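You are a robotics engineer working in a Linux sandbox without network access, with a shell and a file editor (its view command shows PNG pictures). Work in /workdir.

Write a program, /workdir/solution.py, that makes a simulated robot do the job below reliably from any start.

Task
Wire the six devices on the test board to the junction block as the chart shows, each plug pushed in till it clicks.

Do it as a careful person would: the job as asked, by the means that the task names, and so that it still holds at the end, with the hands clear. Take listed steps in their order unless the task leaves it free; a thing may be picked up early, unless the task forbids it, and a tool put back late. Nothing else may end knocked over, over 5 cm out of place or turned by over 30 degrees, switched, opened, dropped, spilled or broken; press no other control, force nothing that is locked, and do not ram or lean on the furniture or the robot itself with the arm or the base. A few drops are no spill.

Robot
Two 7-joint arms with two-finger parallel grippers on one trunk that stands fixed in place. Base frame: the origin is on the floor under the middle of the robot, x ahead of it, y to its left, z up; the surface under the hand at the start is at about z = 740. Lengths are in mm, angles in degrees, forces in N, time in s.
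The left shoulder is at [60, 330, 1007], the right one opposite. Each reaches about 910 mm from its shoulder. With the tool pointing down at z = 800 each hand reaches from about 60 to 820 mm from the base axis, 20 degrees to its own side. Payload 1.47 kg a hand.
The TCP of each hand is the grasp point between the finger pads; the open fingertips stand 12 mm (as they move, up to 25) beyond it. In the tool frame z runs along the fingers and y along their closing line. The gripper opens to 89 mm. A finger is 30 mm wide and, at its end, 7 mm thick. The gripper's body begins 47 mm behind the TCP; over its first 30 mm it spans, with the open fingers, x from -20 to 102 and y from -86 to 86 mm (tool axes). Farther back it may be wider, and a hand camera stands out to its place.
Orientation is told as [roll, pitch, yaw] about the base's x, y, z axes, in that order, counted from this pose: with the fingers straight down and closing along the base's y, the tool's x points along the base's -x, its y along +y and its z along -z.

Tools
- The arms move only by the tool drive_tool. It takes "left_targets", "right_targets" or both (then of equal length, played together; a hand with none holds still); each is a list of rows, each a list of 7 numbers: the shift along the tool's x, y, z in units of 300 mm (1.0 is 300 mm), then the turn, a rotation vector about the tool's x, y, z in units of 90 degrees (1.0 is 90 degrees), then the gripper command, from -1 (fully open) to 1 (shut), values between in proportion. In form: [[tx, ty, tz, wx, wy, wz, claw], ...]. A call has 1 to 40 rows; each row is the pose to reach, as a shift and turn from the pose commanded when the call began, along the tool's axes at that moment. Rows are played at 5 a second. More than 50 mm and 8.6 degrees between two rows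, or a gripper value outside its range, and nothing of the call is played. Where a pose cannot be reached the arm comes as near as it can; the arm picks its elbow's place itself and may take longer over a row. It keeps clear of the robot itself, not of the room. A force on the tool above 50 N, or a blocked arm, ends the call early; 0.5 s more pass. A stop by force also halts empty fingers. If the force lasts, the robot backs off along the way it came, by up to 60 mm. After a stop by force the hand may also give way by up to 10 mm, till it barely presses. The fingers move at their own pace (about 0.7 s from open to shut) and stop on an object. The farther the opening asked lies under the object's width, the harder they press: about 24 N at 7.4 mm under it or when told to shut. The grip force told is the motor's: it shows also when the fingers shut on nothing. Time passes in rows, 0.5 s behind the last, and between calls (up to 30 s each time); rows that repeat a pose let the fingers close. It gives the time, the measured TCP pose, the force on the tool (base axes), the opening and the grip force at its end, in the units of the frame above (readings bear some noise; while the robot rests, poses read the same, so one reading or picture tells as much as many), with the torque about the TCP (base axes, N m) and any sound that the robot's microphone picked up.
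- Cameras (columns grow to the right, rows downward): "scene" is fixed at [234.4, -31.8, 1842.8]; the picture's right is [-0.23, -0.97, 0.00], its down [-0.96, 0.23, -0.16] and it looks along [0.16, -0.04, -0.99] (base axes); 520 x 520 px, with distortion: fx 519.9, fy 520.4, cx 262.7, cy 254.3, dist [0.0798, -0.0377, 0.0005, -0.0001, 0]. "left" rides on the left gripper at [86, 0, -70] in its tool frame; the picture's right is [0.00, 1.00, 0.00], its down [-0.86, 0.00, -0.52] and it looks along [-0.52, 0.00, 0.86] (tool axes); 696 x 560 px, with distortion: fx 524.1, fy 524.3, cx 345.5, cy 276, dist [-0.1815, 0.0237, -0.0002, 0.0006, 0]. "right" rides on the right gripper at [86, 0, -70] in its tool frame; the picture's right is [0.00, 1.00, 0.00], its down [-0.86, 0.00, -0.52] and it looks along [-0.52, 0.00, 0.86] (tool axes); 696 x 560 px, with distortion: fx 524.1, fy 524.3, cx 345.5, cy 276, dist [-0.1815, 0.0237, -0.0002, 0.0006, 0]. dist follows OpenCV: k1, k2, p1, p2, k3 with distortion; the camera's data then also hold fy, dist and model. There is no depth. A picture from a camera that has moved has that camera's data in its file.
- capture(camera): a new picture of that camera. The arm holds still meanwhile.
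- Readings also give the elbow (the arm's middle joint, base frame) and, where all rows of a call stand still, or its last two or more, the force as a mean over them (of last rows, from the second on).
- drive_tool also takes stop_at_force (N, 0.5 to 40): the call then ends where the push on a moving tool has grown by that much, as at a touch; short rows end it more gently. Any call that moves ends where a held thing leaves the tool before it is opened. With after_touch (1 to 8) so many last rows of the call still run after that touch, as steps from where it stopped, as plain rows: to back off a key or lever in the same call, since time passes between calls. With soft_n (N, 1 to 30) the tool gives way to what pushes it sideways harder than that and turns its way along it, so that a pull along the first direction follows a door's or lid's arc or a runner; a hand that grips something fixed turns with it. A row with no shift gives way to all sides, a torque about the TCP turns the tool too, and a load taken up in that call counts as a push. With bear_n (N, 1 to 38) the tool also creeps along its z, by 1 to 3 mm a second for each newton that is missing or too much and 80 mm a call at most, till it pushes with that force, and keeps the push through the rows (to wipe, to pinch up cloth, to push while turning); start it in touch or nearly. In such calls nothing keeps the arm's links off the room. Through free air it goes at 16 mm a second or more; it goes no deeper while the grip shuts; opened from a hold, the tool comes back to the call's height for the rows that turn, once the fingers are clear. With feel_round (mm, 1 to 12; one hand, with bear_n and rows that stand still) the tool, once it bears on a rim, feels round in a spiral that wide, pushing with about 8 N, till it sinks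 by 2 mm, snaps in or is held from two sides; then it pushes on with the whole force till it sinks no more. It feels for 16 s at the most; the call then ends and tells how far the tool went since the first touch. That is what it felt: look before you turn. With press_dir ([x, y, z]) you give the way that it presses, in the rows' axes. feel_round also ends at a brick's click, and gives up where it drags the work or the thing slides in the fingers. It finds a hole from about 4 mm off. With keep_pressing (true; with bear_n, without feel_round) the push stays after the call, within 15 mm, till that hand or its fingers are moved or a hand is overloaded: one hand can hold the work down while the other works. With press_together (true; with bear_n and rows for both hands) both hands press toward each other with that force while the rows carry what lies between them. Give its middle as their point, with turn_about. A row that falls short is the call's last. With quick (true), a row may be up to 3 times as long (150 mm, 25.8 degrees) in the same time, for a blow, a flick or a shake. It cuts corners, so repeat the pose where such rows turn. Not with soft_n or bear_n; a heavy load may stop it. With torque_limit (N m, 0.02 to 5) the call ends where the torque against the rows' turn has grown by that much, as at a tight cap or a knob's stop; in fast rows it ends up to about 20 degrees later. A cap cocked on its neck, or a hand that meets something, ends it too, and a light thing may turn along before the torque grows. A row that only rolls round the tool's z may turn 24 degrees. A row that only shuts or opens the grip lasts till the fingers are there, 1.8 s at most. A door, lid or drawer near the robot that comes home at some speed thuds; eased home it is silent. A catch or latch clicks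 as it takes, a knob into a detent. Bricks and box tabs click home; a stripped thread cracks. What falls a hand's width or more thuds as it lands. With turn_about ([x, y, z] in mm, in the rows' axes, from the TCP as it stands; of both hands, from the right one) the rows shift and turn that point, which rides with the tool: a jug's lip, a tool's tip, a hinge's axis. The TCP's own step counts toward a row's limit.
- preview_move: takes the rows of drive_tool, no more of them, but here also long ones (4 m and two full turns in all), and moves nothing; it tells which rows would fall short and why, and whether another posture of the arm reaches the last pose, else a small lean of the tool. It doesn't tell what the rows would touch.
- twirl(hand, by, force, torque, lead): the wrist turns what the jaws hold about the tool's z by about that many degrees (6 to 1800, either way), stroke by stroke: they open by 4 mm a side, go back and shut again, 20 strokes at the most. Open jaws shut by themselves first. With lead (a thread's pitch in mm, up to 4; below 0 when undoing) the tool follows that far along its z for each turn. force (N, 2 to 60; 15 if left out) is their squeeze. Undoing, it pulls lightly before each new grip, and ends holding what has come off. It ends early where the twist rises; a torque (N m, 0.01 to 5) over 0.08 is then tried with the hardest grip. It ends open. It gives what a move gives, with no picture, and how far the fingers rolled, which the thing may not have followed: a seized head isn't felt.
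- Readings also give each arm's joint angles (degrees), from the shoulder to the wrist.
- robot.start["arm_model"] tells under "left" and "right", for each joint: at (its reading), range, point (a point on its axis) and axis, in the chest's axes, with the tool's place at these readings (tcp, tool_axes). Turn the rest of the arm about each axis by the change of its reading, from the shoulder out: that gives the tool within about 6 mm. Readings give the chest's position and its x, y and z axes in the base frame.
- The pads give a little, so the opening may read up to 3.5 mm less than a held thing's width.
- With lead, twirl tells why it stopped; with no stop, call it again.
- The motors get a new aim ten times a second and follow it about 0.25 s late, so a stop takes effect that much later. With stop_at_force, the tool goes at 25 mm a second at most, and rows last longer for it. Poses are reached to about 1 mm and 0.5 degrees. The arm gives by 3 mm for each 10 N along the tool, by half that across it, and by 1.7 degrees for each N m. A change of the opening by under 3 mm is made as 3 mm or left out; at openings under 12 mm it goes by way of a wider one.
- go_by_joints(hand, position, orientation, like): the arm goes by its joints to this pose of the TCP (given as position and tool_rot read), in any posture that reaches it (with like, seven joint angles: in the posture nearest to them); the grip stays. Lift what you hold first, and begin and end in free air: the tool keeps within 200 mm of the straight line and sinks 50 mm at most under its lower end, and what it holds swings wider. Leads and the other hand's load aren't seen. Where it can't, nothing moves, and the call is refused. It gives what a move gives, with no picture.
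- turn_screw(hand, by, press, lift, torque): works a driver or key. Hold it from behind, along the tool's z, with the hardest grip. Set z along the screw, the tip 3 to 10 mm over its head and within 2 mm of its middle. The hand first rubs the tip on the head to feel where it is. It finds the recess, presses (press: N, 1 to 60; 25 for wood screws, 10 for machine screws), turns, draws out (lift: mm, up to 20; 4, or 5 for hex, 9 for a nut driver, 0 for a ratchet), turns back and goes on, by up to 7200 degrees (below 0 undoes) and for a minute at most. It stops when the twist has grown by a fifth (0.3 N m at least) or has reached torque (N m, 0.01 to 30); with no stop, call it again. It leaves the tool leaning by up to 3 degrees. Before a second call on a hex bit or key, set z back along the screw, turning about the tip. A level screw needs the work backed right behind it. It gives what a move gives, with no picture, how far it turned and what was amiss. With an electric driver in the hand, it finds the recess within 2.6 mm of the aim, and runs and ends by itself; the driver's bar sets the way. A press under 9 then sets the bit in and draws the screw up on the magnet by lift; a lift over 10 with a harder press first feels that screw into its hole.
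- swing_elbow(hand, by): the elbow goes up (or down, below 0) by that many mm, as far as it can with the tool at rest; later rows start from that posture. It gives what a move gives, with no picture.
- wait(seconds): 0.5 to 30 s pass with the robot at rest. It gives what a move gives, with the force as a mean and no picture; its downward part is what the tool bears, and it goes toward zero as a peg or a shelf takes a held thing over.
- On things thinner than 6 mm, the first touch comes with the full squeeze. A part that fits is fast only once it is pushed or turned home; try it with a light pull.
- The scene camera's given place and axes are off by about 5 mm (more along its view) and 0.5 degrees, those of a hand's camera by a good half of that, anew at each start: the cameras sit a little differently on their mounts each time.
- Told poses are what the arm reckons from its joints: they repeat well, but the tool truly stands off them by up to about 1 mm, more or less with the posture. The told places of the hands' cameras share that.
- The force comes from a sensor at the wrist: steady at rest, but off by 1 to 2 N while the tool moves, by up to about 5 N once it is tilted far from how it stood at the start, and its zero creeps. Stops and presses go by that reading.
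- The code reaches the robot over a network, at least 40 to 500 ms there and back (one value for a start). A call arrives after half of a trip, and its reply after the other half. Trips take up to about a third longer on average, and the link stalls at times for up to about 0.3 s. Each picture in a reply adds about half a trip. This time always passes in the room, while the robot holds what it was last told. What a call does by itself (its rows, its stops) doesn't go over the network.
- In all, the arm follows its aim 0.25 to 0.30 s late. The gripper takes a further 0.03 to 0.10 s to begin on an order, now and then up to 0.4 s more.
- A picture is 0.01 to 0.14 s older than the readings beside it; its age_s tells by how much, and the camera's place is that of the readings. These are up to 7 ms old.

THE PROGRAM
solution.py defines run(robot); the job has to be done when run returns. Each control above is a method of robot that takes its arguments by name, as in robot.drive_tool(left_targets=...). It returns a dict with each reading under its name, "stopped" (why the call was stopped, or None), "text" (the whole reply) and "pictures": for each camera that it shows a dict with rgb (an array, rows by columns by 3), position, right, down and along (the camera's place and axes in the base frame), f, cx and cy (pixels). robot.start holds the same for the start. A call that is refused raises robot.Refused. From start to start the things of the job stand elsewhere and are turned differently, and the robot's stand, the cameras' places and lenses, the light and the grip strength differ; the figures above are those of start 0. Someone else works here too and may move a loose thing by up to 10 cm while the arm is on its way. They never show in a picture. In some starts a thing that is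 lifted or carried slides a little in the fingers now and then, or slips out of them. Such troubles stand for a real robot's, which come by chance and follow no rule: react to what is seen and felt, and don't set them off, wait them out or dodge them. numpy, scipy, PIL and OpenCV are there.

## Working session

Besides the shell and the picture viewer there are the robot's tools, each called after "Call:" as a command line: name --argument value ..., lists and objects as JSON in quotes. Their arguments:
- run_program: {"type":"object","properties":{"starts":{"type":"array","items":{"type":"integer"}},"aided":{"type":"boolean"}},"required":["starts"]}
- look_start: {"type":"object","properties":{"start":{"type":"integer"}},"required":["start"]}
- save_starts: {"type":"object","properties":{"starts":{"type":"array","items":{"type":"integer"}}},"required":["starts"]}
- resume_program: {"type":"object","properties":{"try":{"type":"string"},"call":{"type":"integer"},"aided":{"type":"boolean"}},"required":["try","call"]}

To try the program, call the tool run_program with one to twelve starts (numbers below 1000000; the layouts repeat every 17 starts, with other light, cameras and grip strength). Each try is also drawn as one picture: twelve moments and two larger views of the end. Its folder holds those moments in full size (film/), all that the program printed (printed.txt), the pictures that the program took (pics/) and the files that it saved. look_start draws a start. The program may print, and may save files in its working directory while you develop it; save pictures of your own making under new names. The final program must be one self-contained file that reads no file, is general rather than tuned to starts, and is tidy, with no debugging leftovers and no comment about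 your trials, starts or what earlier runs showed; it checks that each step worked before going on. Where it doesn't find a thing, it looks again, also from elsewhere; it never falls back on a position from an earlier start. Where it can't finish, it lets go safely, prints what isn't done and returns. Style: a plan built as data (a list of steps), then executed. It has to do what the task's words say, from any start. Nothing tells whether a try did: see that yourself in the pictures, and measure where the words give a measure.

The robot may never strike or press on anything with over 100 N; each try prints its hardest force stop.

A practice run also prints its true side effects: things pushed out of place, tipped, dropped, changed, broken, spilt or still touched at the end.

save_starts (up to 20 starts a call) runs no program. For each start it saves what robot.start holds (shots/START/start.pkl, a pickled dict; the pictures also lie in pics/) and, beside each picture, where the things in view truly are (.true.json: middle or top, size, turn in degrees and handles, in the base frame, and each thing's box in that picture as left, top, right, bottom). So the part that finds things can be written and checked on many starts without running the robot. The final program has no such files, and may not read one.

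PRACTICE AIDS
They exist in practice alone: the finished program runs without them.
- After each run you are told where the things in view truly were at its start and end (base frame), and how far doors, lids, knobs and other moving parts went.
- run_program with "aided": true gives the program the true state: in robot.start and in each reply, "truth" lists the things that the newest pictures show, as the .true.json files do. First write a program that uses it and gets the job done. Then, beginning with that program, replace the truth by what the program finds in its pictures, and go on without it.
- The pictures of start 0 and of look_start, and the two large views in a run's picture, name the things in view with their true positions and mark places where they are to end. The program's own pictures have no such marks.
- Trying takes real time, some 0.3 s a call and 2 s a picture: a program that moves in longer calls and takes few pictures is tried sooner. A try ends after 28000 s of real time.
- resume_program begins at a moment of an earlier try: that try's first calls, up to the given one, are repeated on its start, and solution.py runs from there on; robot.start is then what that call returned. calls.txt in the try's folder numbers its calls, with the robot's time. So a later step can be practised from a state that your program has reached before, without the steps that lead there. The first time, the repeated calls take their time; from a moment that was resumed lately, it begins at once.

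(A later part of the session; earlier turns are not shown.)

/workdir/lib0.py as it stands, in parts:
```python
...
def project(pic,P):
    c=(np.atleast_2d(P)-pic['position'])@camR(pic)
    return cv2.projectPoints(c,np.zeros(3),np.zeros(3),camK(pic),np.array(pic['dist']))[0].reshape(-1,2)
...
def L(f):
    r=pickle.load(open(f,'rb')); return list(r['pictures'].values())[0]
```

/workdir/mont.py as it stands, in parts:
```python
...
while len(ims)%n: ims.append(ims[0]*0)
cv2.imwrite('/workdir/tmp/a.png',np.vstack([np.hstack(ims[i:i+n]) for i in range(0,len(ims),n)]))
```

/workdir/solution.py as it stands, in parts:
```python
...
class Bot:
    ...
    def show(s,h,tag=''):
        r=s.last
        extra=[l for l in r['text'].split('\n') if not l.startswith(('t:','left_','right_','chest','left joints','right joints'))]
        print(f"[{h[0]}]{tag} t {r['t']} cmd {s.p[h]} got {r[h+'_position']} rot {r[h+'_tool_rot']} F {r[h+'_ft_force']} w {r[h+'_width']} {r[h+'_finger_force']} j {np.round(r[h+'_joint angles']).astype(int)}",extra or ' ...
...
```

Call:
run_program --starts '[0,1,2,3,4,5]' --aided true

```text
start 0: the program ran to its end; ended at 26 s after 13 calls; force stops 0; side effects: none; picture: runs/005_start0/film.png
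truly, at the start (base frame, mm): yellow lead middle [425.0, 204.0, 744.0]; yellow plug middle [433.0, 334.0, 747.0], turned -10.0 degrees; yellow plug middle [475.0, 327.0, 747.0], turned 170.0 degrees; grey lead middle [343.0, -214.0, 744.0]; grey plug middle [319.0, -84.0, 747.0], turned 8.0 degrees; grey plug middle [343.0, -81.0, 747.0], turned 4.0 degrees; grey lead middle [356.0, -508.0, 743.0]; grey plug middle [343.0, -374.0, 747.0], turned 176.0 degrees; grey plug middle [385.0, -377.0, 747.0], turned 176.0 degrees; yellow lead middle [367.0, 134.0, 743.0]; yellow plug middle [417.0, 259.0, 747.0], turned -26.0 degrees; yellow plug middle [453.0, 237.0, 747.0], turned 148.0 degrees; grey lead middle [399.0, -210.0, 744.0]; grey plug middle [456.0, -89.0, 747.0], turned -29.0 degrees; grey plug middle [484.0, -107.0, 747.0], turned -34.0 degrees; grey lead middle [498.0, -522.0, 743.0]
truly, at the end (base frame, mm): yellow lead middle [425.0, 204.0, 744.0]; yellow plug middle [433.0, 334.0, 747.0], turned -10.0 degrees; yellow plug middle [475.0, 327.0, 747.0], turned 170.0 degrees; grey lead middle [343.0, -214.0, 744.0]; grey plug middle [319.0, -84.0, 747.0], turned 8.0 degrees; grey plug middle [343.0, -81.0, 747.0], turned 4.0 degrees; grey lead middle [356.0, -508.0, 743.0]; grey plug middle [343.0, -374.0, 747.0], turned 176.0 degrees; grey plug middle [385.0, -377.0, 747.0], turned 176.0 degrees; yellow lead middle [367.0, 134.0, 743.0]; yellow plug middle [417.0, 259.0, 747.0], turned -26.0 degrees; yellow plug middle [453.0, 237.0, 747.0], turned 148.0 degrees; grey lead middle [399.0, -210.0, 744.0]; grey plug middle [456.0, -89.0, 747.0], turned -29.0 degrees; grey plug middle [484.0, -107.0, 747.0], turned -34.0 degrees; grey lead middle [498.0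, -522.0, 743.0]
cap c0
cap c1
cap c2
cap c3
cap c4

start 1: the program ran to its end; ended at 18 s after 13 calls; force stops 0; side effects: none; picture: runs/005_start1/film.png
truly, at the start (base frame, mm): yellow lead middle [379.0, 338.0, 743.0]; yellow plug middle [322.0, 459.0, 747.0], turned 17.0 degrees; yellow plug middle [362.0, 471.0, 747.0], turned -164.0 degrees; grey lead middle [296.0, -19.0, 743.0]; grey plug middle [294.0, 115.0, 747.0], turned 172.0 degrees; grey plug middle [335.0, 109.0, 747.0], turned 170.0 degrees; grey lead middle [317.0, -315.0, 743.0]; grey plug middle [300.0, -182.0, 747.0], turned 178.0 degrees; grey plug middle [342.0, -183.0, 747.0], turned 177.0 degrees; yellow lead middle [449.0, 339.0, 745.0]; yellow plug middle [452.0, 433.0, 747.0], turned 40.0 degrees; yellow plug middle [485.0, 458.0, 747.0], turned -143.0 degrees; grey lead middle [381.0, -81.0, 744.0]; grey plug middle [373.0, 27.0, 747.0], turned 146.0 degrees; grey plug middle [408.0, 4.0, 747.0], turned -33.0 degrees; grey lead middle [430.0, -298.0, 743.0]
truly, at the end (base frame, mm): yellow lead middle [379.0, 338.0, 743.0]; yellow plug middle [322.0, 459.0, 747.0], turned 17.0 degrees; yellow plug middle [362.0, 471.0, 747.0], turned -164.0 degrees; grey lead middle [296.0, -19.0, 743.0]; grey plug middle [294.0, 115.0, 747.0], turned 172.0 degrees; grey plug middle [335.0, 109.0, 747.0], turned 170.0 degrees; grey lead middle [317.0, -315.0, 743.0]; grey plug middle [300.0, -182.0, 747.0], turned 178.0 degrees; grey plug middle [342.0, -183.0, 747.0], turned 177.0 degrees; yellow lead middle [449.0, 339.0, 745.0]; yellow plug middle [452.0, 433.0, 747.0], turned 40.0 degrees; yellow plug middle [485.0, 458.0, 747.0], turned -143.0 degrees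; grey lead middle [381.0, -81.0, 744.0]; grey plug middle [373.0, 27.0, 747.0], turned 146.0 degrees; grey plug middle [408.0, 4.0, 747.0], turned -33.0 degrees; grey lead middle [430.0, -298.0, 743.0]
  RESYNC None
cap c0
  RESYNC None
cap c1
cap c2
cap c3
  RESYNC None
cap c4

start 2: the program ran to its end; ended at 23 s after 13 calls; force stops 0; side effects: none; picture: runs/005_start2/film.png
truly, at the start (base frame, mm): yellow lead middle [383.0, 189.0, 743.0]; yellow plug middle [389.0, 323.0, 747.0], turned 163.0 degrees; yellow plug middle [430.0, 314.0, 747.0], turned 168.0 degrees; grey lead middle [291.0, -202.0, 741.0]; grey plug middle [320.0, -70.0, 747.0], turned -22.0 degrees; grey plug middle [359.0, -86.0, 747.0], turned -22.0 degrees; grey lead middle [368.0, -491.0, 743.0]; grey plug middle [338.0, -361.0, 747.0], turned -176.0 degrees; grey plug middle [380.0, -358.0, 747.0], turned -177.0 degrees; yellow lead middle [385.0, 47.0, 743.0]; yellow plug middle [429.0, 173.0, 747.0], turned 158.0 degrees; yellow plug middle [464.0, 155.0, 747.0], turned 151.0 degrees; grey lead middle [382.0, -166.0, 743.0]; grey plug middle [418.0, -37.0, 747.0], turned 155.0 degrees; grey plug middle [456.0, -54.0, 747.0], turned 153.0 degrees; grey lead middle [430.0, -515.0, 743.0]
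truly, at the end (base frame, mm): yellow lead middle [383.0, 189.0, 743.0]; yellow plug middle [389.0, 323.0, 747.0], turned 163.0 degrees; yellow plug middle [430.0, 314.0, 747.0], turned 168.0 degrees; grey lead middle [291.0, -202.0, 741.0]; grey plug middle [359.0, -86.0, 747.0], turned -22.0 degrees; grey lead middle [368.0, -491.0, 743.0]; grey plug middle [338.0, -361.0, 747.0], turned -176.0 degrees; grey plug middle [380.0, -358.0, 747.0], turned -177.0 degrees; yellow lead middle [385.0, 47.0, 743.0]; yellow plug middle [429.0, 173.0, 747.0], turned 158.0 degrees; yellow plug middle [464.0, 155.0, 747.0], turned 151.0 degrees; grey lead middle [382.0, -166.0, 743.0]; grey plug middle [418.0, -37.0, 747.0], turned 155.0 degrees; grey plug middle [456.0, -54.0, 747.0], turned 153.0 degrees; grey lead middle [430.0, -515.0, 743.0]; grey plug middle [423.0, -381.0, 747.0], turned 174.0 degrees
cap c0
cap c1
cap c2
cap c3
cap c4

start 3: the program ran to its end; ended at 22 s after 13 calls; force stops 0; side effects: none; picture: runs/005_start3/film.png
truly, at the start (base frame, mm): yellow lead middle [298.0, 178.0, 742.0]; yellow plug middle [333.0, 307.0, 747.0], turned -25.0 degrees; yellow plug middle [371.0, 290.0, 747.0], turned -25.0 degrees; grey lead middle [354.0, -113.0, 744.0]; grey plug middle [346.0, 16.0, 747.0], turned -11.0 degrees; grey plug middle [388.0, 21.0, 748.0], turned -174.0 degrees; grey lead middle [326.0, -375.0, 743.0]; grey plug middle [355.0, -243.0, 747.0], turned 158.0 degrees; grey plug middle [394.0, -259.0, 747.0], turned 157.0 degrees; yellow lead middle [472.0, 319.0, 743.0]; yellow plug middle [542.0, 396.0, 747.0], turned -12.0 degrees; yellow plug middle [583.0, 388.0, 747.0], turned 167.0 degrees; grey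 lead middle [388.0, 10.0, 743.0]; grey plug middle [406.0, 142.0, 747.0], turned 163.0 degrees; grey plug middle [446.0, 131.0, 747.0], turned 163.0 degrees; grey lead middle [481.0, -301.0, 743.0]
truly, at the end (base frame, mm): yellow lead middle [298.0, 178.0, 742.0]; yellow plug middle [333.0, 307.0, 747.0], turned -25.0 degrees; yellow plug middle [371.0, 290.0, 747.0], turned -25.0 degrees; grey lead middle [354.0, -113.0, 744.0]; grey plug middle [346.0, 16.0, 747.0], turned -11.0 degrees; grey plug middle [388.0, 21.0, 748.0], turned -174.0 degrees; grey lead middle [326.0, -375.0, 743.0]; grey plug middle [355.0, -243.0, 747.0], turned 158.0 degrees; grey plug middle [394.0, -259.0, 747.0], turned 157.0 degrees; yellow lead middle [472.0, 319.0, 743.0]; yellow plug middle [542.0, 396.0, 747.0], turned -12.0 degrees; yellow plug middle [583.0, 388.0, 747.0], turned 167.0 degrees; grey lead middle [388.0, 10.0, 743.0]; grey plug middle [406.0, 142.0, 747.0], turned 163.0 degrees; grey plug middle [446.0, 131.0, 747.0], turned 163.0 degrees; grey lead middle [481.0, -301.0, 743.0]
  RESYNC None
cap c0
  RESYNC None
cap c1
cap c2
cap c3
  RESYNC None
cap c4

start 4: the program ran to its end; ended at 21 s after 13 calls; force stops 0; side effects: none; picture: runs/005_start4/film.png
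truly, at the start (base frame, mm): yellow lead middle [441.0, 249.0, 743.0]; yellow plug middle [398.0, 376.0, 747.0], turned 10.0 degrees; yellow plug middle [440.0, 383.0, 747.0], turned -171.0 degrees; grey lead middle [457.0, -12.0, 743.0]; grey plug middle [371.0, 91.0, 747.0], turned -149.0 degrees; grey plug middle [407.0, 113.0, 747.0], turned -150.0 degrees; grey lead middle [430.0, -320.0, 746.0]; grey plug middle [388.0, -194.0, 747.0], turned -161.0 degrees; grey plug middle [412.0, -190.0, 748.0], turned -156.0 degrees; yellow lead middle [540.0, 373.0, 743.0]; yellow plug middle [597.0, 475.0, 747.0], turned -13.0 degrees; yellow plug middle [638.0, 465.0, 747.0], turned 166.0 degrees; grey lead middle [511.0, -58.0, 745.0]; grey plug middle [501.0, 66.0, 747.0], turned -180.0 degrees; grey plug middle [543.0, 66.0, 747.0], turned 179.0 degrees; grey lead middle [461.0, -291.0, 745.0]
truly, at the end (base frame, mm): yellow lead middle [441.0, 249.0, 743.0]; yellow plug middle [398.0, 376.0, 747.0], turned 10.0 degrees; yellow plug middle [440.0, 383.0, 747.0], turned -171.0 degrees; grey lead middle [457.0, -12.0, 743.0]; grey plug middle [371.0, 91.0, 747.0], turned -149.0 degrees; grey plug middle [407.0, 113.0, 747.0], turned -150.0 degrees; grey lead middle [430.0, -320.0, 746.0]; grey plug middle [388.0, -194.0, 747.0], turned -161.0 degrees; grey plug middle [412.0, -190.0, 748.0], turned -156.0 degrees; yellow lead middle [540.0, 373.0, 743.0]; yellow plug middle [597.0, 475.0, 747.0], turned -13.0 degrees; yellow plug middle [638.0, 465.0, 747.0], turned 166.0 degrees; grey lead middle [511.0, -58.0, 745.0]; grey plug middle [501.0, 66.0, 747.0], turned -180.0 degrees; grey plug middle [543.0, 66.0, 747.0], turned 179.0 degrees; grey lead middle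 [461.0, -291.0, 745.0]
  RESYNC None
cap c0
  RESYNC None
cap c1
cap c2
cap c3
  RESYNC None
cap c4

start 5: the program ran to its end; ended at 22 s after 13 calls; force stops 0; side effects: none; picture: runs/005_start5/film.png
truly, at the start (base frame, mm): yellow lead middle [393.0, 139.0, 743.0]; yellow plug middle [325.0, 255.0, 747.0], turned 22.0 degrees; yellow plug middle [365.0, 270.0, 747.0], turned -159.0 degrees; grey lead middle [379.0, -128.0, 743.0]; grey plug middle [344.0, 1.0, 747.0], turned -174.0 degrees; grey plug middle [386.0, 6.0, 747.0], turned -175.0 degrees; grey lead middle [321.0, -420.0, 743.0]; grey plug middle [331.0, -286.0, 747.0], turned 166.0 degrees; grey plug middle [372.0, -296.0, 747.0], turned 166.0 degrees; yellow lead middle [509.0, 146.0, 750.0]; yellow plug middle [459.0, 256.0, 747.0], turned -147.0 degrees; yellow plug middle [494.0, 280.0, 748.0], turned -142.0 degrees; grey lead middle [451.0, -180.0, 745.0]; grey plug middle [443.0, -67.0, 747.0], turned -173.0 degrees; grey plug middle [485.0, -62.0, 747.0], turned -173.0 degrees; grey lead middle [411.0, -404.0, 743.0]
truly, at the end (base frame, mm): yellow lead middle [393.0, 139.0, 743.0]; yellow plug middle [325.0, 255.0, 747.0], turned 22.0 degrees; yellow plug middle [365.0, 270.0, 747.0], turned -159.0 degrees; grey lead middle [379.0, -128.0, 743.0]; grey plug middle [344.0, 1.0, 747.0], turned -174.0 degrees; grey plug middle [386.0, 6.0, 747.0], turned -175.0 degrees; grey lead middle [321.0, -420.0, 743.0]; grey plug middle [331.0, -286.0, 747.0], turned 166.0 degrees; grey plug middle [372.0, -296.0, 747.0], turned 166.0 degrees; yellow lead middle [509.0, 146.0, 750.0]; yellow plug middle [459.0, 256.0, 747.0], turned -147.0 degrees; yellow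 plug middle [494.0, 280.0, 748.0], turned -142.0 degrees; grey lead middle [451.0, -180.0, 745.0]; grey plug middle [443.0, -67.0, 747.0], turned -173.0 degrees; grey plug middle [485.0, -62.0, 747.0], turned -173.0 degrees; grey lead middle [411.0, -404.0, 743.0]
  RESYNC None
cap c0
  RESYNC None
cap c1
cap c2
cap c3
  RESYNC None
cap c4
```

```bash
cd /workdir; python3 - <<'E'
import pickle,numpy as np
for i in range(17):
    s=pickle.load(open(f'shots/{i}/start.pkl','rb'))
    print(i,np.round(s['left_joint angles']).astype(int),np.round(s['right_joint angles']).astype(int))
for c in (0,1,4):
    r=pickle.load(open(f'runs/005_start1/c{c}.pkl','rb'))['reading']; print(r['text'][-420:]); print(r['left_joint angles'],r['right_joint angles'])
E
```

```text
0 [  27    5   11   93   -1   82 -142] [-68 -23  37 125  14  74 142]
1 [  38  -20  -15  122   -5   77 -155] [  80  -33  -47  122  -24   82 -138]
2 [  26   10   16   86   -3   84 -138] [-61 -36  34 122  19  89 148]
3 [  52  -10  -23  117   -4   72 -149] [  83  -28  -48  116  -20   83 -139]
4 [ 105  -30  -76  116  -30   74 -140] [  64  -30  -25  121  -12   86 -138]
5 [  29   -2    3  111    0   71 -148] [  78  -31  -68  121  -30   74 -157]
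6 [  39  -15  -15  125   -4   70 -154] [  81  -33  -48  124  -24   80 -138]
7 [  13   16   25   89   -7   76 -141] [-62 -42  31 125  21  92 143]
8 [  36   14    8   98   -2   68 -136] [-67 -23  35 119  13  80 143]
9 [  40  -12   -1  110    0   82 -141] [ -83   36  103  114  -35   78 -149]
10 [  33   -6    9  107    1   79 -138] [  73  -49  -39  124  -29   97 -139]
11 [  18   22   22   81   -8   78 -140] [-65 -20  46 120  15  75 155]
12 [  61  -26  -23  119  -10   85 -139] [  85  -48  -55  127  -38   87 -136]
13 [  27    2    8  110    0   68 -145] [-57 -11  43 119   8  69 162]
14 [  33   -7    8  106    1   81 -139] [-60 -26  42 123  18  78 155]
15 [  44  -17   -7  118   -2   79 -143] [  83  -24  -51  123  -19   74 -140]
16 [  47  -11  -18  114   -4   76 -150] [  75  -41  -42  123  -26   90 -139]
6.9]
right_tool_rot: [0.0, -0.1, 69.7]
right_ft_force: [0.2, 0.4, 0.2]
right_ft_torque: [-0.05, 0.03, 0.0]
right_width: 88.7
right_finger_force: 0.0
right_joint angles: [134.9, -110.4, -24.0, 120.4, -71.0, 156.1, -175.3]
right_elbow: [280.8, -521.0, 950.0]
left joints allow a turn about the tool's z of: [210.0, -230.0]
chest position: [0.0, -0.0, 1006.9]
chest axes: [[1.0, 0.0, 0.0], [0.0, 1.0, 0.0], [0.0, 0.0, 1.0]]
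[-10.1, -48.5, -0.4, 158.8, 7.8, 39.4, -14.9] [134.9, -110.4, -24.0, 120.4, -71.0, 156.1, -175.3]
ce: 0.1
right_joint angles: [134.9, -110.4, -24.0, 120.4, -71.0, 156.1, -175.3]
right_elbow: [280.8, -521.0, 950.0]
right hand out of reach, approached as far as the arm can: row 1 (row 1: the arm would meet the robot's body; short by 1.0 mm and 8.0 degrees)
right joints allow a turn about the tool's z of: [360.0, 0.0]
chest position: [0.0, -0.0, 1006.9]
chest axes: [[1.0, 0.0, 0.0], [0.0, 1.0, 0.0], [0.0, 0.0, 1.0]]
[-10.0, -48.5, -0.4, 158.9, 7.8, 39.4, -15.1] [134.9, -110.4, -24.0, 120.4, -71.0, 156.1, -175.3]
joint angles: [163.1, -96.0, -42.2, 113.1, -86.8, 146.8, -175.5]
right_elbow: [353.0, -382.0, 1014.9]
right hand out of reach, approached as far as the arm can: row 4 (row 4: joint 7 at its end (1 is at the shoulder); short by 8.0 mm and 10.0 degrees)
right joints allow a turn about the tool's z of: [350.0, 0.0]
chest position: [0.0, -0.0, 1006.9]
chest axes: [[1.0, 0.0001, 0.0], [-0.0001, 1.0, 0.0], [0.0, 0.0, 1.0]]
[-9.4, -48.6, -0.8, 158.9, 7.1, 39.4, -14.3] [163.1, -96.0, -42.2, 113.1, -86.8, 146.8, -175.5]
```

```bash
cd /workdir
cat > t1.py <<'E'
from lib0 import *
import sys
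def ortho(pic,x0,x1,y0,y1,z,res):
    xs=np.arange(x1,x0,-res); ys=np.arange(y1,y0,-res); X,Y=np.meshgrid(xs,ys,indexing='ij')
    uv=project(pic,np.c_[X.ravel(),Y.ravel(),np.full(X.size,z)]).astype(np.float32).reshape(*X.shape,2)
    return cv2.remap(pic['rgb'],uv[...,0],uv[...,1],cv2.INTER_CUBIC)
out=[]
for s,c in ((0,3),(2,1),(4,2),(5,2)):
    pic=L(f'runs/005_start{s}/c{c}.pkl'); p=pic['position']
    o=ortho(pic,p[0]-200,p[0]+150,p[1]-260,p[1]+260,747.5,.75)
    f=cv2.GaussianBlur(o.astype(np.float32),(0,0),.8); b=(f[...,2]-f[...,0])/(f.sum(2)+1); t=np.median(b[b>.05])
    print(t,np.median(f[b>.05],0))
    m=np.clip(1-b/t,0,1)
    out.append(np.hstack([(255*(o/255.)**.7).astype(np.uint8),np.repeat((m*255).astype(np.uint8)[...,None],3,2)]))
cv2.imwrite('tmp/a.png',np.vstack(out[:3])[...,::-1])
E
python3 t1.py
```

```text
0.08799054 [ 80.25  95.35 105.59]
0.09677951 [ 77.26  94.45 104.66]
0.120934896 [101.97 126.89 147.22]
0.0775604 [ 87.82 103.57 112.21]
```

View /workdir/tmp/a.png

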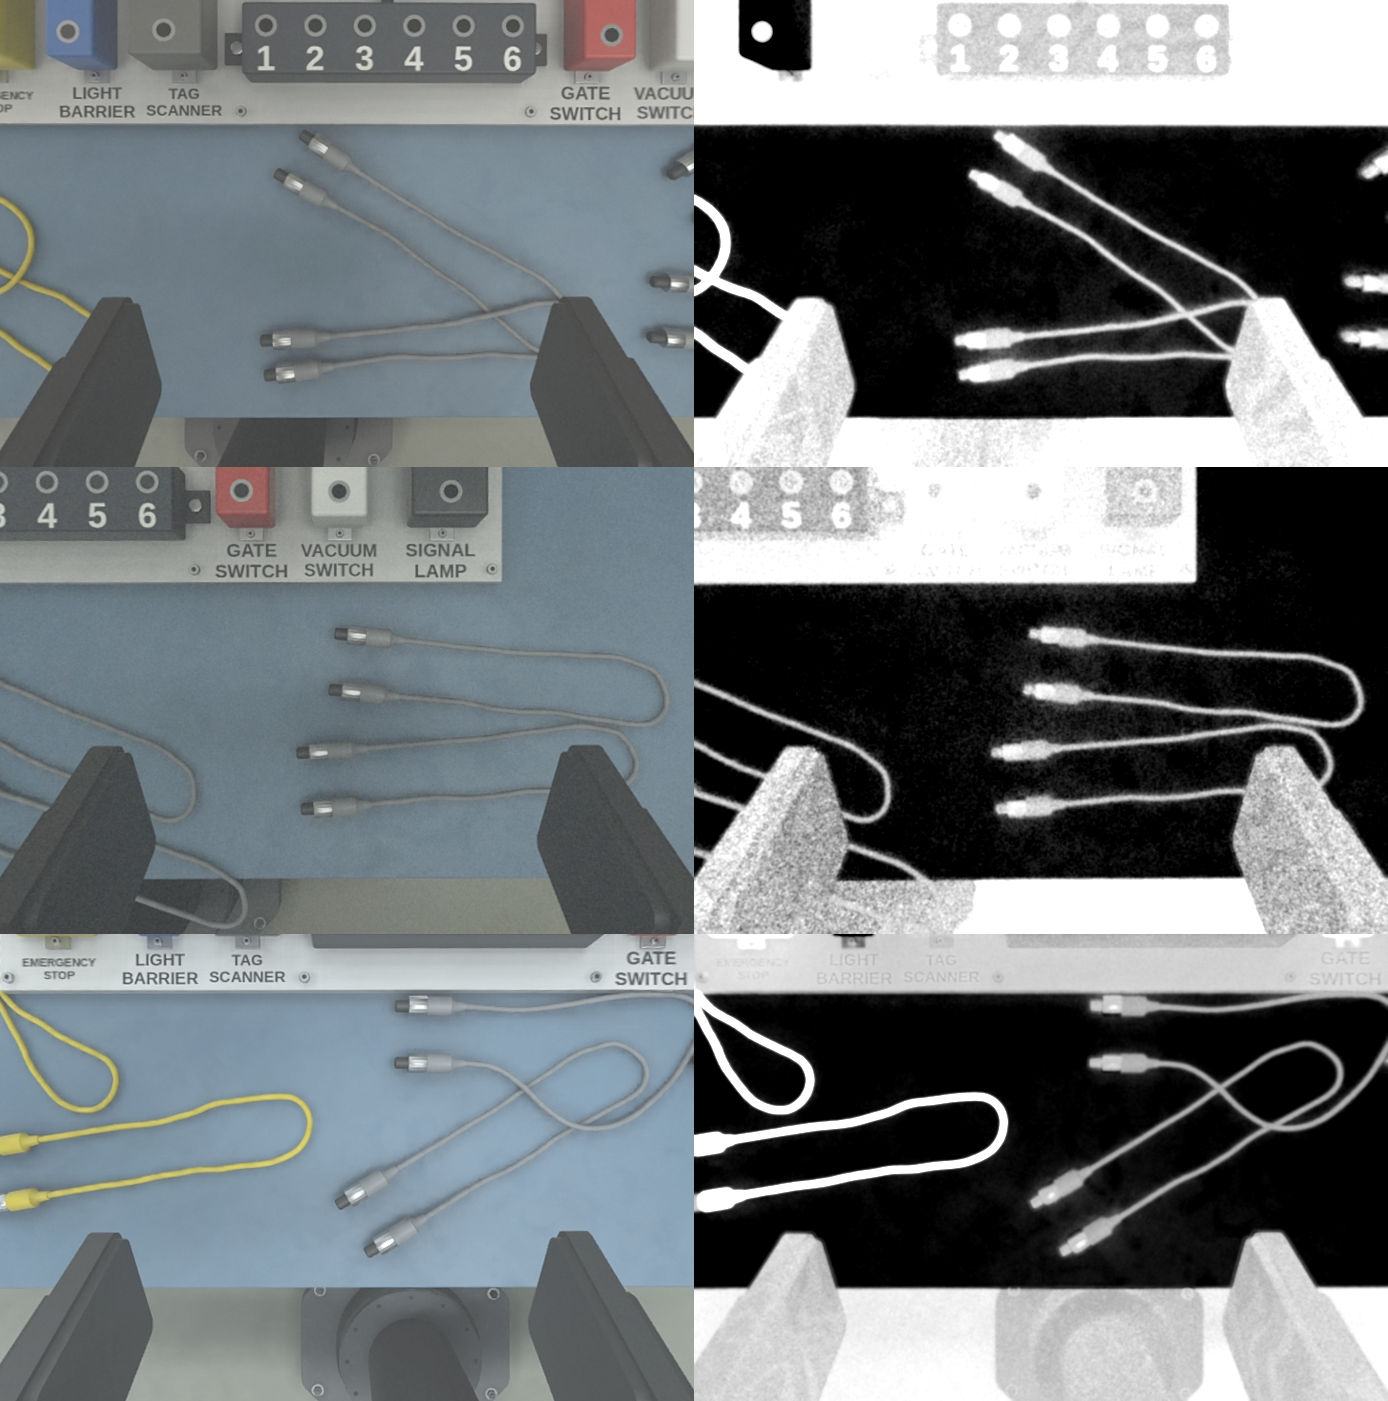

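```bash
cd /workdir; mkdir -p src
cat > src/10_base.py <<'E'
"""Wire the six devices on the test board to the junction block, as the chart shows.

The hand cameras find the board, calibrate themselves on its sockets and read the chart.
Each lead is then lifted clear of the others by one plug, its other plug is laid on a free
spot (so it is certain which plug belongs to it), and both are pushed in till they click.
Lengths are in mm, angles in degrees, forces in N.
"""
from dataclasses import dataclass

import cv2
import numpy as np
from scipy import ndimage
from scipy.optimize import least_squares, linear_sum_assignment, minimize
from scipy.spatial.transform import Rotation

UP = np.array([0.0, 0.0, 1.0])
TABLE_Z = 740.0

# The board, from the middle of its block: ahead, to the left, and above the table.
SOCKETS = {
    "emergency stop": (-8.0, 290.0, 52.7),
    "light barrier": (-8.0, 215.0, 48.5),
    "tag scanner": (-8.0, 150.0, 52.7),
    "gate switch": (-8.0, -150.0, 50.0),
    "vacuum switch": (-8.0, -215.0, 50.0),
    "signal lamp": (-8.0, -290.0, 52.7),
    **{f"port {n}": (0.0, 119.0 - 34.0 * n, 38.7) for n in range(1, 7)},
}
PORTS = [name for name in SOCKETS if name.startswith("port")]
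HOLE_RADIUS = 4.9

# The gripper.
FULL_OPENING = 89.0
FINGER_REACH = 25.0
FINGER_HALF_WIDTH = 15.0
FINGER_THICKNESS = 7.0
CAMERA_PLACE = np.array([86.0, 0.0, -70.0])
CAMERA_LEAN = 31.0
WRIST_LENGTH = 247.0


class Trouble(Exception):
    """A step did not work; its message tells what was seen or felt."""


# ---------------------------------------------------------------- geometry

def unit(vector):
    return np.asarray(vector, float) / np.linalg.norm(vector)


def level(azimuth):
    """The level unit vector toward an azimuth."""
    return np.array([np.cos(np.radians(azimuth)), np.sin(np.radians(azimuth)), 0.0])


def azimuth_of(vector):
    return np.degrees(np.arctan2(vector[1], vector[0]))


def wrap(angle):
    return (angle + 180.0) % 360.0 - 180.0


def tool_axes(azimuth, tilt):
    """The tool's axes with its camera toward the azimuth and its fingers raised that way by the tilt."""
    sine, cosine = np.sin(np.radians(tilt)), np.cos(np.radians(tilt))
    x, z = cosine * level(azimuth) + sine * UP, sine * level(azimuth) - cosine * UP
    return np.column_stack([x, np.cross(z, x), z])


FINGERS_DOWN = tool_axes(180.0, 0.0)


@dataclass
class Pose:
    """A pose of the TCP. The azimuth is not wrapped, as it also tells which way the wrist is wound."""
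    place: np.ndarray
    azimuth: float
    tilt: float

    @property
    def axes(self):
        return tool_axes(self.azimuth, self.tilt)

    def shifted(self, shift):
        return Pose(self.place + shift, self.azimuth, self.tilt)

    def at_height(self, z):
        return self.shifted((z - self.place[2]) * UP)

    def toward(self, other, share):
        return Pose(self.place + share * (other.place - self.place),
                    self.azimuth + share * (other.azimuth - self.azimuth),
                    self.tilt + share * (other.tilt - self.tilt))


def looking_at(target, distance, azimuth=0.0, tilt=CAMERA_LEAN):
    """The pose that has the target on the hand camera's axis."""
    sight = tool_axes(azimuth, tilt - CAMERA_LEAN)[:, 2]
    return Pose(target - distance * sight - tool_axes(azimuth, tilt) @ CAMERA_PLACE, azimuth, tilt)


@dataclass
class Board:
    """Where the middle of the block stands on the table, and how the board is turned."""
    origin: np.ndarray
    yaw: float

    @property
    def axes(self):
        return np.column_stack([level(self.yaw), level(self.yaw + 90.0), UP])

    def to_base(self, points):
        return self.origin + np.asarray(points, float) @ self.axes.T

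    def from_base(self, points):
        return (points - self.origin) @ self.axes

    def socket(self, name):
        return self.to_base(SOCKETS[name])


# ---------------------------------------------------------------- pictures

class View:
    """A picture with its camera; the mount error (shift, then turn) corrects the camera's told place."""

    def __init__(self, picture, mount_error=np.zeros(6)):
        self.picture = picture
        self.rgb = picture["rgb"]
        told = np.column_stack([picture["right"], picture["down"], picture["along"]])
        self.place = picture["position"] + told @ mount_error[:3]
        self.axes = told @ Rotation.from_rotvec(mount_error[3:], degrees=True).as_matrix()
        self.focus = np.array([picture["f"], picture["fy"]])
        self.centre = np.array([picture["cx"], picture["cy"]])
        self.lens = np.asarray(picture["dist"], float)

    def pixels(self, points):
        local = (points - self.place) @ self.axes
        depth = np.maximum(local[..., 2], 1e-3)
        x, y = local[..., 0] / depth, local[..., 1] / depth
        k1, k2, p1, p2, k3 = self.lens
        r2 = np.minimum(x * x + y * y, 1.5)
        radial = 1 + r2 * (k1 + r2 * (k2 + r2 * k3))
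        bent = np.stack([x * radial + 2 * p1 * x * y + p2 * (r2 + 2 * x * x),
                         y * radial + 2 * p2 * x * y + p1 * (r2 + 2 * y * y)], axis=-1)
        return bent * self.focus + self.centre

    def sees(self, points, margin=2):
        pixels = self.pixels(points)
        return np.all((pixels >= margin) & (pixels < np.array(self.rgb.shape[1::-1]) - margin), axis=-1)

    def sample(self, points, image=None):
        """The picture's values at a two-dimensional array of points."""
        pixels = np.clip(self.pixels(points), -10, 2000).astype(np.float32)
        image = self.rgb.astype(np.float32) if image is None else image
        return cv2.remap(image, pixels[..., 0], pixels[..., 1], cv2.INTER_LINEAR,
                         borderMode=cv2.BORDER_REPLICATE)

    def on_plane(self, point, z):
        """Where the line of sight through a point meets a height."""
        return self.place + (point - self.place) * (z - self.place[2]) / (point[2] - self.place[2])


def grid(centre, half_x, half_y, step, x_axis=level(0.0), y_axis=level(90.0)):
    """A rectangular array of points round a centre."""
    xs, ys = (np.arange(-round(half / step), round(half / step) + 1) * step for half in (half_x, half_y))
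    return centre + xs[:, None, None] * x_axis + ys[None, :, None] * y_axis


def ring_response(grey, step):
    """For each pixel, how well a dark hole of a socket's size in a lighter ring is centred on it."""
    slope_x, slope_y = np.gradient(ndimage.gaussian_filter(np.log(grey + 10.0), 0.4 / step), step)
    offsets = grid(np.zeros(3), HOLE_RADIUS + 1.5, HOLE_RADIUS + 1.5, step)[..., :2].astype(np.float32)
    radius = np.linalg.norm(offsets, axis=-1) + 1e-6
    weight = np.exp(-0.5 * ((radius - HOLE_RADIUS) / max(0.3, 0.5 * step)) ** 2)
    weight /= weight.sum()
    softening = np.hypot(np.hypot(slope_x, slope_y), 0.08)
    return sum(cv2.filter2D(slope / softening, -1, weight * offsets[..., i] / radius)
               for i, slope in enumerate((slope_x, slope_y)))


def find_ring(view, expected, search):
    """The middle of the socket near an expected point, at that height; None if it does not show."""
    step, border = 0.25, 28
    if not view.sees(expected, 30):
        return None
    points = grid(expected, search + border * step, search + border * step, step)
    response = ring_response(view.sample(points).mean(axis=-1), step)
    inner = response[border:-border, border:-border]
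    i, j = np.add(np.unravel_index(inner.argmax(), inner.shape), border)
    if response[i, j] < 0.62:
        return None
    top = np.maximum(response[i - 4:i + 5, j - 4:j + 5] - 0.9 * response[i, j], 0.0)
    return np.average(points[i - 4:i + 5, j - 4:j + 5].reshape(-1, 3), axis=0, weights=top.ravel())


def find_board(views):
    """Find the block's row of six ports in views from above."""
    points = grid(np.array([570.0, 0.0, TABLE_Z + SOCKETS["port 1"][2]]), 200, 500, 1.0)
    response = np.max([ring_response(view.sample(points).mean(axis=-1), 1.0) * view.sees(points, 10)
                       for view in views], axis=0)
    response = ndimage.maximum_filter(response, 3)
    best_score, best = 0.55, None
    for yaw in np.arange(-40.0, 40.1, 1.0):
        offsets = Board(np.zeros(3), yaw).to_base([SOCKETS[port] for port in PORTS])
        scores = [np.roll(response, -np.round(offset[:2]).astype(int), axis=(0, 1)) for offset in offsets]
        score = (np.mean(scores, axis=0) + np.min(scores, axis=0)) / 2
        spot = np.unravel_index(score.argmax(), score.shape)
        if score[spot] > best_score:
            best_score, best = score[spot], Board(np.append(points[spot][:2], TABLE_Z), yaw)
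    return best


def fit_mount(pictures, board):
    """A camera's mount error and the board's place, such that all pictures agree on the sockets."""
    def unpack(values):
        return values[:6], Board(values[6:9], values[9])

    def misses(values):
        mount_error, trial = unpack(values)
        views = [View(picture, mount_error) for picture in pictures]
        pixels = [views[i].pixels(trial.socket(name)) - seen for i, name, seen in sightings]
        return np.concatenate(pixels + [mount_error / [10, 10, 10, 1, 1, 1]])

    values = np.concatenate([np.zeros(6), board.origin, [board.yaw]])
    for search in (11.0, 4.0):
        mount_error, board = unpack(values)
        sightings = []
        for i, picture in enumerate(pictures):
            view = View(picture, mount_error)
            rings = {name: find_ring(view, board.socket(name), search) for name in SOCKETS}
            sightings += [(i, name, view.pixels(ring)) for name, ring in rings.items() if ring is not None]
        if len({i for i, _, _ in sightings}) < 3:
            raise Trouble("the sockets show in too few pictures")
        fit = least_squares(misses, values, loss="soft_l1", f_scale=0.5)
        values = fit.x
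    if np.median(np.abs(fit.fun)) > 1.0:
        raise Trouble("the pictures disagree on the sockets")
    return unpack(values)
E
cat > src/40_hand.py <<'E'


# ---------------------------------------------------------------- the arms

class ArmModel:
    """An arm's kinematics, to choose postures that keep clear of the joints' ends."""

    def __init__(self, model, chest):
        self.rest = np.radians(model["at"])
        self.limits = np.radians(model["range"])
        self.points = np.array(model["point"]) + chest
        self.axes = np.array([unit(axis) for axis in model["axis"]])
        self.tcp = np.array(model["tcp"]) + chest
        self.tool = Rotation.from_matrix(np.transpose(model["tool_axes"])).as_matrix()
        self.shoulder = self.points[0]

    def forward(self, joints):
        """The TCP, the tool's axes and the Jacobian (rows in m and radians)."""
        turns = Rotation.from_rotvec(self.axes * (joints - self.rest)[:, None]).as_matrix()
        turn, shift, points, axes = np.eye(3), np.zeros(3), [], []
        for point, axis, own_turn in zip(self.points, self.axes, turns):
            points.append(turn @ point + shift)
            axes.append(turn @ axis)
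            shift = shift + turn @ (point - own_turn @ point)
            turn = turn @ own_turn
        tcp = turn @ self.tcp + shift
        return tcp, turn @ self.tool, np.hstack([np.cross(axes, tcp - points) / 1000, axes]).T

    def posture(self, pose):
        """Joint angles for a pose, with the elbow up and the wrist unwound."""
        joints = np.radians([0.0, 0.0, 0.0, 110.0, 0.0, 70.0, 0.0])
        first = Pose(self.forward(joints)[0], 0.0, 0.0)
        for share in np.minimum(np.linspace(0.0, 1.3, 40), 1.0):
            aim = first.toward(pose, share)
            tcp, axes, jacobian = self.forward(joints)
            miss = np.append((aim.place - tcp) / 1000, Rotation.from_matrix(aim.axes @ axes.T).as_rotvec())
            inverse = jacobian.T @ np.linalg.inv(jacobian @ jacobian.T + 1e-4 * np.eye(6))
            elbow_up = -0.3 * joints[2] * np.eye(7)[2]
            joints = np.clip(joints + inverse @ (miss - jacobian @ elbow_up) + elbow_up, *self.limits.T)
        return np.degrees(joints)


class Hand:
    """One arm with its gripper and camera."""

    def __init__(self, robot, side):
        self.robot, self.side = robot, side
        self.arm = ArmModel(robot.start["arm_model"][side], np.array(robot.start["chest position"]))
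        self.reply = robot.start
        self.mount_error = np.zeros(6)
        self.board = None
        self.opening = FULL_OPENING
        self.pose = Pose(self.place, 0.0, 0.0)
        self.resume_from_readings()

    def reading(self, name):
        return np.array(self.reply[f"{self.side}_{name}"])

    @property
    def place(self):
        return self.reading("position")

    @property
    def axes(self):
        return Rotation.from_euler("xyz", self.reading("tool_rot"), degrees=True).as_matrix() @ FINGERS_DOWN

    def resume_from_readings(self):
        """Take the measured pose as the commanded one, as the robot does after a stop."""
        axes = self.aimed_axes = self.axes
        azimuth = self.pose.azimuth + wrap(azimuth_of(axes[:, 1]) + 90.0 - self.pose.azimuth)
        self.pose = Pose(self.place, azimuth, np.degrees(np.arctan2(axes[2, 0], -axes[2, 2])))

    def heading(self, point):
        return azimuth_of(point - self.arm.shoulder)

    def strain(self, pose):
        """How near a pose is to the ends of this arm's reach: 0 at ease, 1 at an end."""
        wrist = pose.place - WRIST_LENGTH * pose.axes[:, 2]
        stretch = np.linalg.norm(wrist - self.arm.shoulder)
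        return max(abs(stretch - 480.0) / 210.0, abs(pose.azimuth - self.heading(wrist)) / 160.0)

    def play(self, poses, **options):
        """Play poses as rows; True if the hand arrived at the last one."""
        claw = 1.0 - 2.0 * self.opening / FULL_OPENING
        for first in range(0, len(poses), 40):
            part, back = poses[first:first + 40], self.aimed_axes.T
            rows = [[*(back @ (pose.place - self.pose.place) / 300.0),
                     *(Rotation.from_matrix(back @ pose.axes).as_rotvec(degrees=True) / 90.0), claw]
                    for pose in part]
            self.reply = self.robot.drive_tool(**{f"{self.side}_targets": np.array(rows).tolist()}, **options)
            self.pose, self.aimed_axes = part[-1], part[-1].axes
            askew = np.degrees(Rotation.from_matrix(self.axes.T @ self.aimed_axes).magnitude())
            if (self.reply["stopped"] or "out of reach" in self.reply["text"] or "bear_n" in options
                    or np.linalg.norm(self.place - self.pose.place) > 5.0 or askew > 3.0):
                self.resume_from_readings()
                return False
        return True

    def path(self, waypoints, speed):
        """Rows through the waypoints at no more than this speed (mm/s), starting and ending gently."""
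        corners = [self.pose, *waypoints]
        lengths = [max(np.linalg.norm(b.place - a.place) / (speed / 5.0),
                       np.hypot(b.azimuth - a.azimuth, b.tilt - a.tilt) / 7.5, 1e-3)
                   for a, b in zip(corners, corners[1:])]
        ends = np.cumsum([0.0, *lengths])
        count = int(np.ceil(ends[-1] + 2.0)) if ends[-1] > 0.5 else 1
        pace = np.minimum(np.minimum(np.arange(1, count + 1), np.arange(count, 0, -1)), 3.0)
        rows = []
        for along in np.cumsum(pace) / pace.sum() * ends[-1]:
            leg = min(np.searchsorted(ends, along) - 1, len(lengths) - 1)
            rows.append(corners[leg].toward(corners[leg + 1], (along - ends[leg]) / lengths[leg]))
        return rows

    def move(self, *waypoints, speed=220.0, opening=None, **options):
        """Go through the waypoints; it is a Trouble not to arrive."""
        if opening is not None:
            self.opening = opening
        if not self.play(self.path(waypoints, speed), **options):
            raise Trouble(f"the {self.side} hand did not arrive ({self.reply['stopped'] or 'out of reach'})")

    def touch(self, goal, force):
        """Creep toward the goal; True if something is met on the way."""
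        return not self.play(self.path([goal], 25.0), stop_at_force=force)

    def grip(self, opening):
        """Set the fingers and tell the opening that they came to."""
        self.opening = opening
        self.play([self.pose])
        return float(self.reading("width"))

    def swing_to(self, pose):
        """Go through free air by the joints, which also brings the arm into an easy posture."""
        orientation = Rotation.from_matrix(pose.axes @ FINGERS_DOWN.T).as_euler("xyz", degrees=True)
        self.reply = self.robot.go_by_joints(hand=self.side, position=pose.place.tolist(),
                                             orientation=orientation.tolist(),
                                             like=self.arm.posture(pose).tolist())
        self.pose = pose
        self.resume_from_readings()

    def picture(self):
        return self.robot.capture(camera=self.side)["pictures"][self.side]

    def look(self):
        return View(self.picture(), self.mount_error)
E
cat > dev.py <<'E'


# ---- dev instrumentation
np.set_printoptions(suppress=True,precision=1,linewidth=200)
import pickle,sys
LOG=open('log.txt','w')
def log(*a): print(*a,file=LOG,flush=True)
class Spy:
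    def __init__(s,r): s.r=r; s.start=r.start; s.Refused=r.Refused; s.n=0; s.truth=r.start.get('truth'); s.pics=[]; s.last=r.start
    def __getattr__(s,name):
        f=getattr(s.r,name)
        def g(**kw):
            s.n+=1
            fr=sys._getframe(1); who=[]
            while fr and len(who)<3:
                if fr.f_code.co_name not in('play','move','picture','look','<listcomp>','<genexpr>','<lambda>'): who.append(fr.f_code.co_name)
                fr=fr.f_back
            who='<'.join(who[:2])
            try: r=f(**kw)
            except s.Refused as e: log(s.n,who,name,'REFUSED',e); raise
            if name=='capture':
                pic=r['pictures'][kw['camera']]
                cv2.imwrite(f'c{s.n}.png',pic['rgb'][...,::-1])
                pickle.dump(dict({k:v for k,v in pic.items() if k!='rgb'},truth=r.get('truth',s.truth),who=who,cam=kw['camera'],reading={k:v for k,v in s.last.items() if k not in('pictures','truth')}),open(f'c{s.n}.pkl','wb'))
                log(s.n,who,'capture',kw['camera']); return r
            if name=='preview_move': log(s.n,who,'preview',r['text']); return r
            s.last=r
            if 'truth' in r: s.truth=r['truth']
            extra=[l[:110] for l in r['text'].split('\n') if not l.startswith(('t:','left_','right_','chest','left joints','right joints'))]
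            for h in('left','right'):
                if kw.get('hand')==h or h+'_targets' in kw:
                    log(s.n,who,h[0].upper(),f"t{r['t']:.0f}",np.array(r[h+'_position']),np.round(r[h+'_tool_rot']).astype(int),'F',np.array(r[h+'_ft_force']),'w',r[h+'_width'],'j',np.round(r[h+'_joint angles']).astype(int),extra or '')
            if name=='wait': log(s.n,who,'wait',r['left_ft_force'],r['right_ft_force'],extra or '')
            return r
        return g
_run=run
def run(robot): _run(Spy(robot))
E
cat > mk.sh <<'E'
#!/bin/bash
# mk.sh [experiment.py] : dev build ; mk.sh final : plain build
cd /workdir
if [ "$1" = final ]; then cat src/*.py > solution.py; else cat src/*.py $1 dev.py > solution.py; fi
cat src/*.py > sol.py; python3 -m py_compile solution.py
E
chmod +x mk.sh
cat > off.py <<'E'
import pickle,cv2,numpy as np,glob
np.set_printoptions(suppress=True,precision=2,linewidth=200)
def load(run,n):
    p=pickle.load(open(f'/workdir/runs/{run}/c{n}.pkl','rb'))
    if 'pictures' in p: return list(p['pictures'].values())[0]
    p['rgb']=cv2.imread(f'/workdir/runs/{run}/c{n}.png')[...,::-1].copy(); return p
def caps(run): return sorted(int(f.split('/c')[-1][:-4]) for f in glob.glob(f'/workdir/runs/{run}/c*.pkl'))
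def gam(im,g=.7): return (255*(np.clip(im,0,255)/255.)**g).astype(np.uint8)
def save(im,f='/workdir/tmp/a.png'): cv2.imwrite(f,np.ascontiguousarray(im[...,::-1]) if im.ndim==3 else im)
E
cat > e1.py <<'E'


def run(robot):
    H={s:Hand(robot,s) for s in('left','right')}
    home={s:looking_at(np.array([450.,y,TABLE_Z]),390) for s,y in(('left',380),('right',-400))}
    for s in H: H[s].swing_to(home[s])
    views=[]
    for s,y in(('left',120),('right',-140)):
        h=H[s]; views.append(h.look()); h.move(looking_at(np.array([450.,y,TABLE_Z]),390)); views.append(h.look())
        if s=='left': h.move(home[s])
    board=find_board(views); print(board)
    for s,sg in(('right',-1),('left',1)):
        h=H[s]; pics=[]
        for v,dist,az,tilt in((60,230,-65,20),(110,210,0,65),(160,230,65,20),(220,220,0,31)):
            h.move(looking_at(board.to_base([0,sg*v,45]),dist,az*sg,tilt)); pics.append(h.picture())
        h.mount_error,h.board=fit_mount(pics,board); print(s,h.mount_error,h.board)
        if s=='left':
            h.move(Pose(board.to_base([-90,0,310]),0,75)); h.picture()
        h.move(home[s])
E
./mk.sh e1.py; python3 - <<'E'
from sol import *
from off import *
import time
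for s in (0,2):
    t=time.time(); print(find_board([View(load(f'005_start{s}',c)) for c in range(4)]),time.time()-t)
s=pickle.load(open('shots/1/start.pkl','rb'))
for side,y in(('left',380),('right',-400)):
    a=ArmModel(s['arm_model'][side],np.array(s['chest position'])); p=looking_at(np.array([450.,y,TABLE_Z]),390); q=a.posture(p); print(p,q,a.forward(np.radians(q))[0])
E
```

```text
Board(origin=array([ 567., -149.,  740.]), yaw=np.float64(-1.0)) 0.4862515926361084
Board(origin=array([ 575., -148.,  740.]), yaw=np.float64(-1.0)) 0.4569253921508789
Pose(place=array([ 412.34,  380.  , 1025.71]), azimuth=0.0, tilt=31.0) [ -8.22 -48.3   -2.03 157.88   5.63  39.95 -13.32] [ 412.34  380.   1025.7 ]
Pose(place=array([ 412.34, -400.  , 1025.71]), azimuth=0.0, tilt=31.0) [-11.44 -47.08  -2.77 157.1    7.88  40.   -18.56] [ 412.34 -400.   1025.7 ]
```

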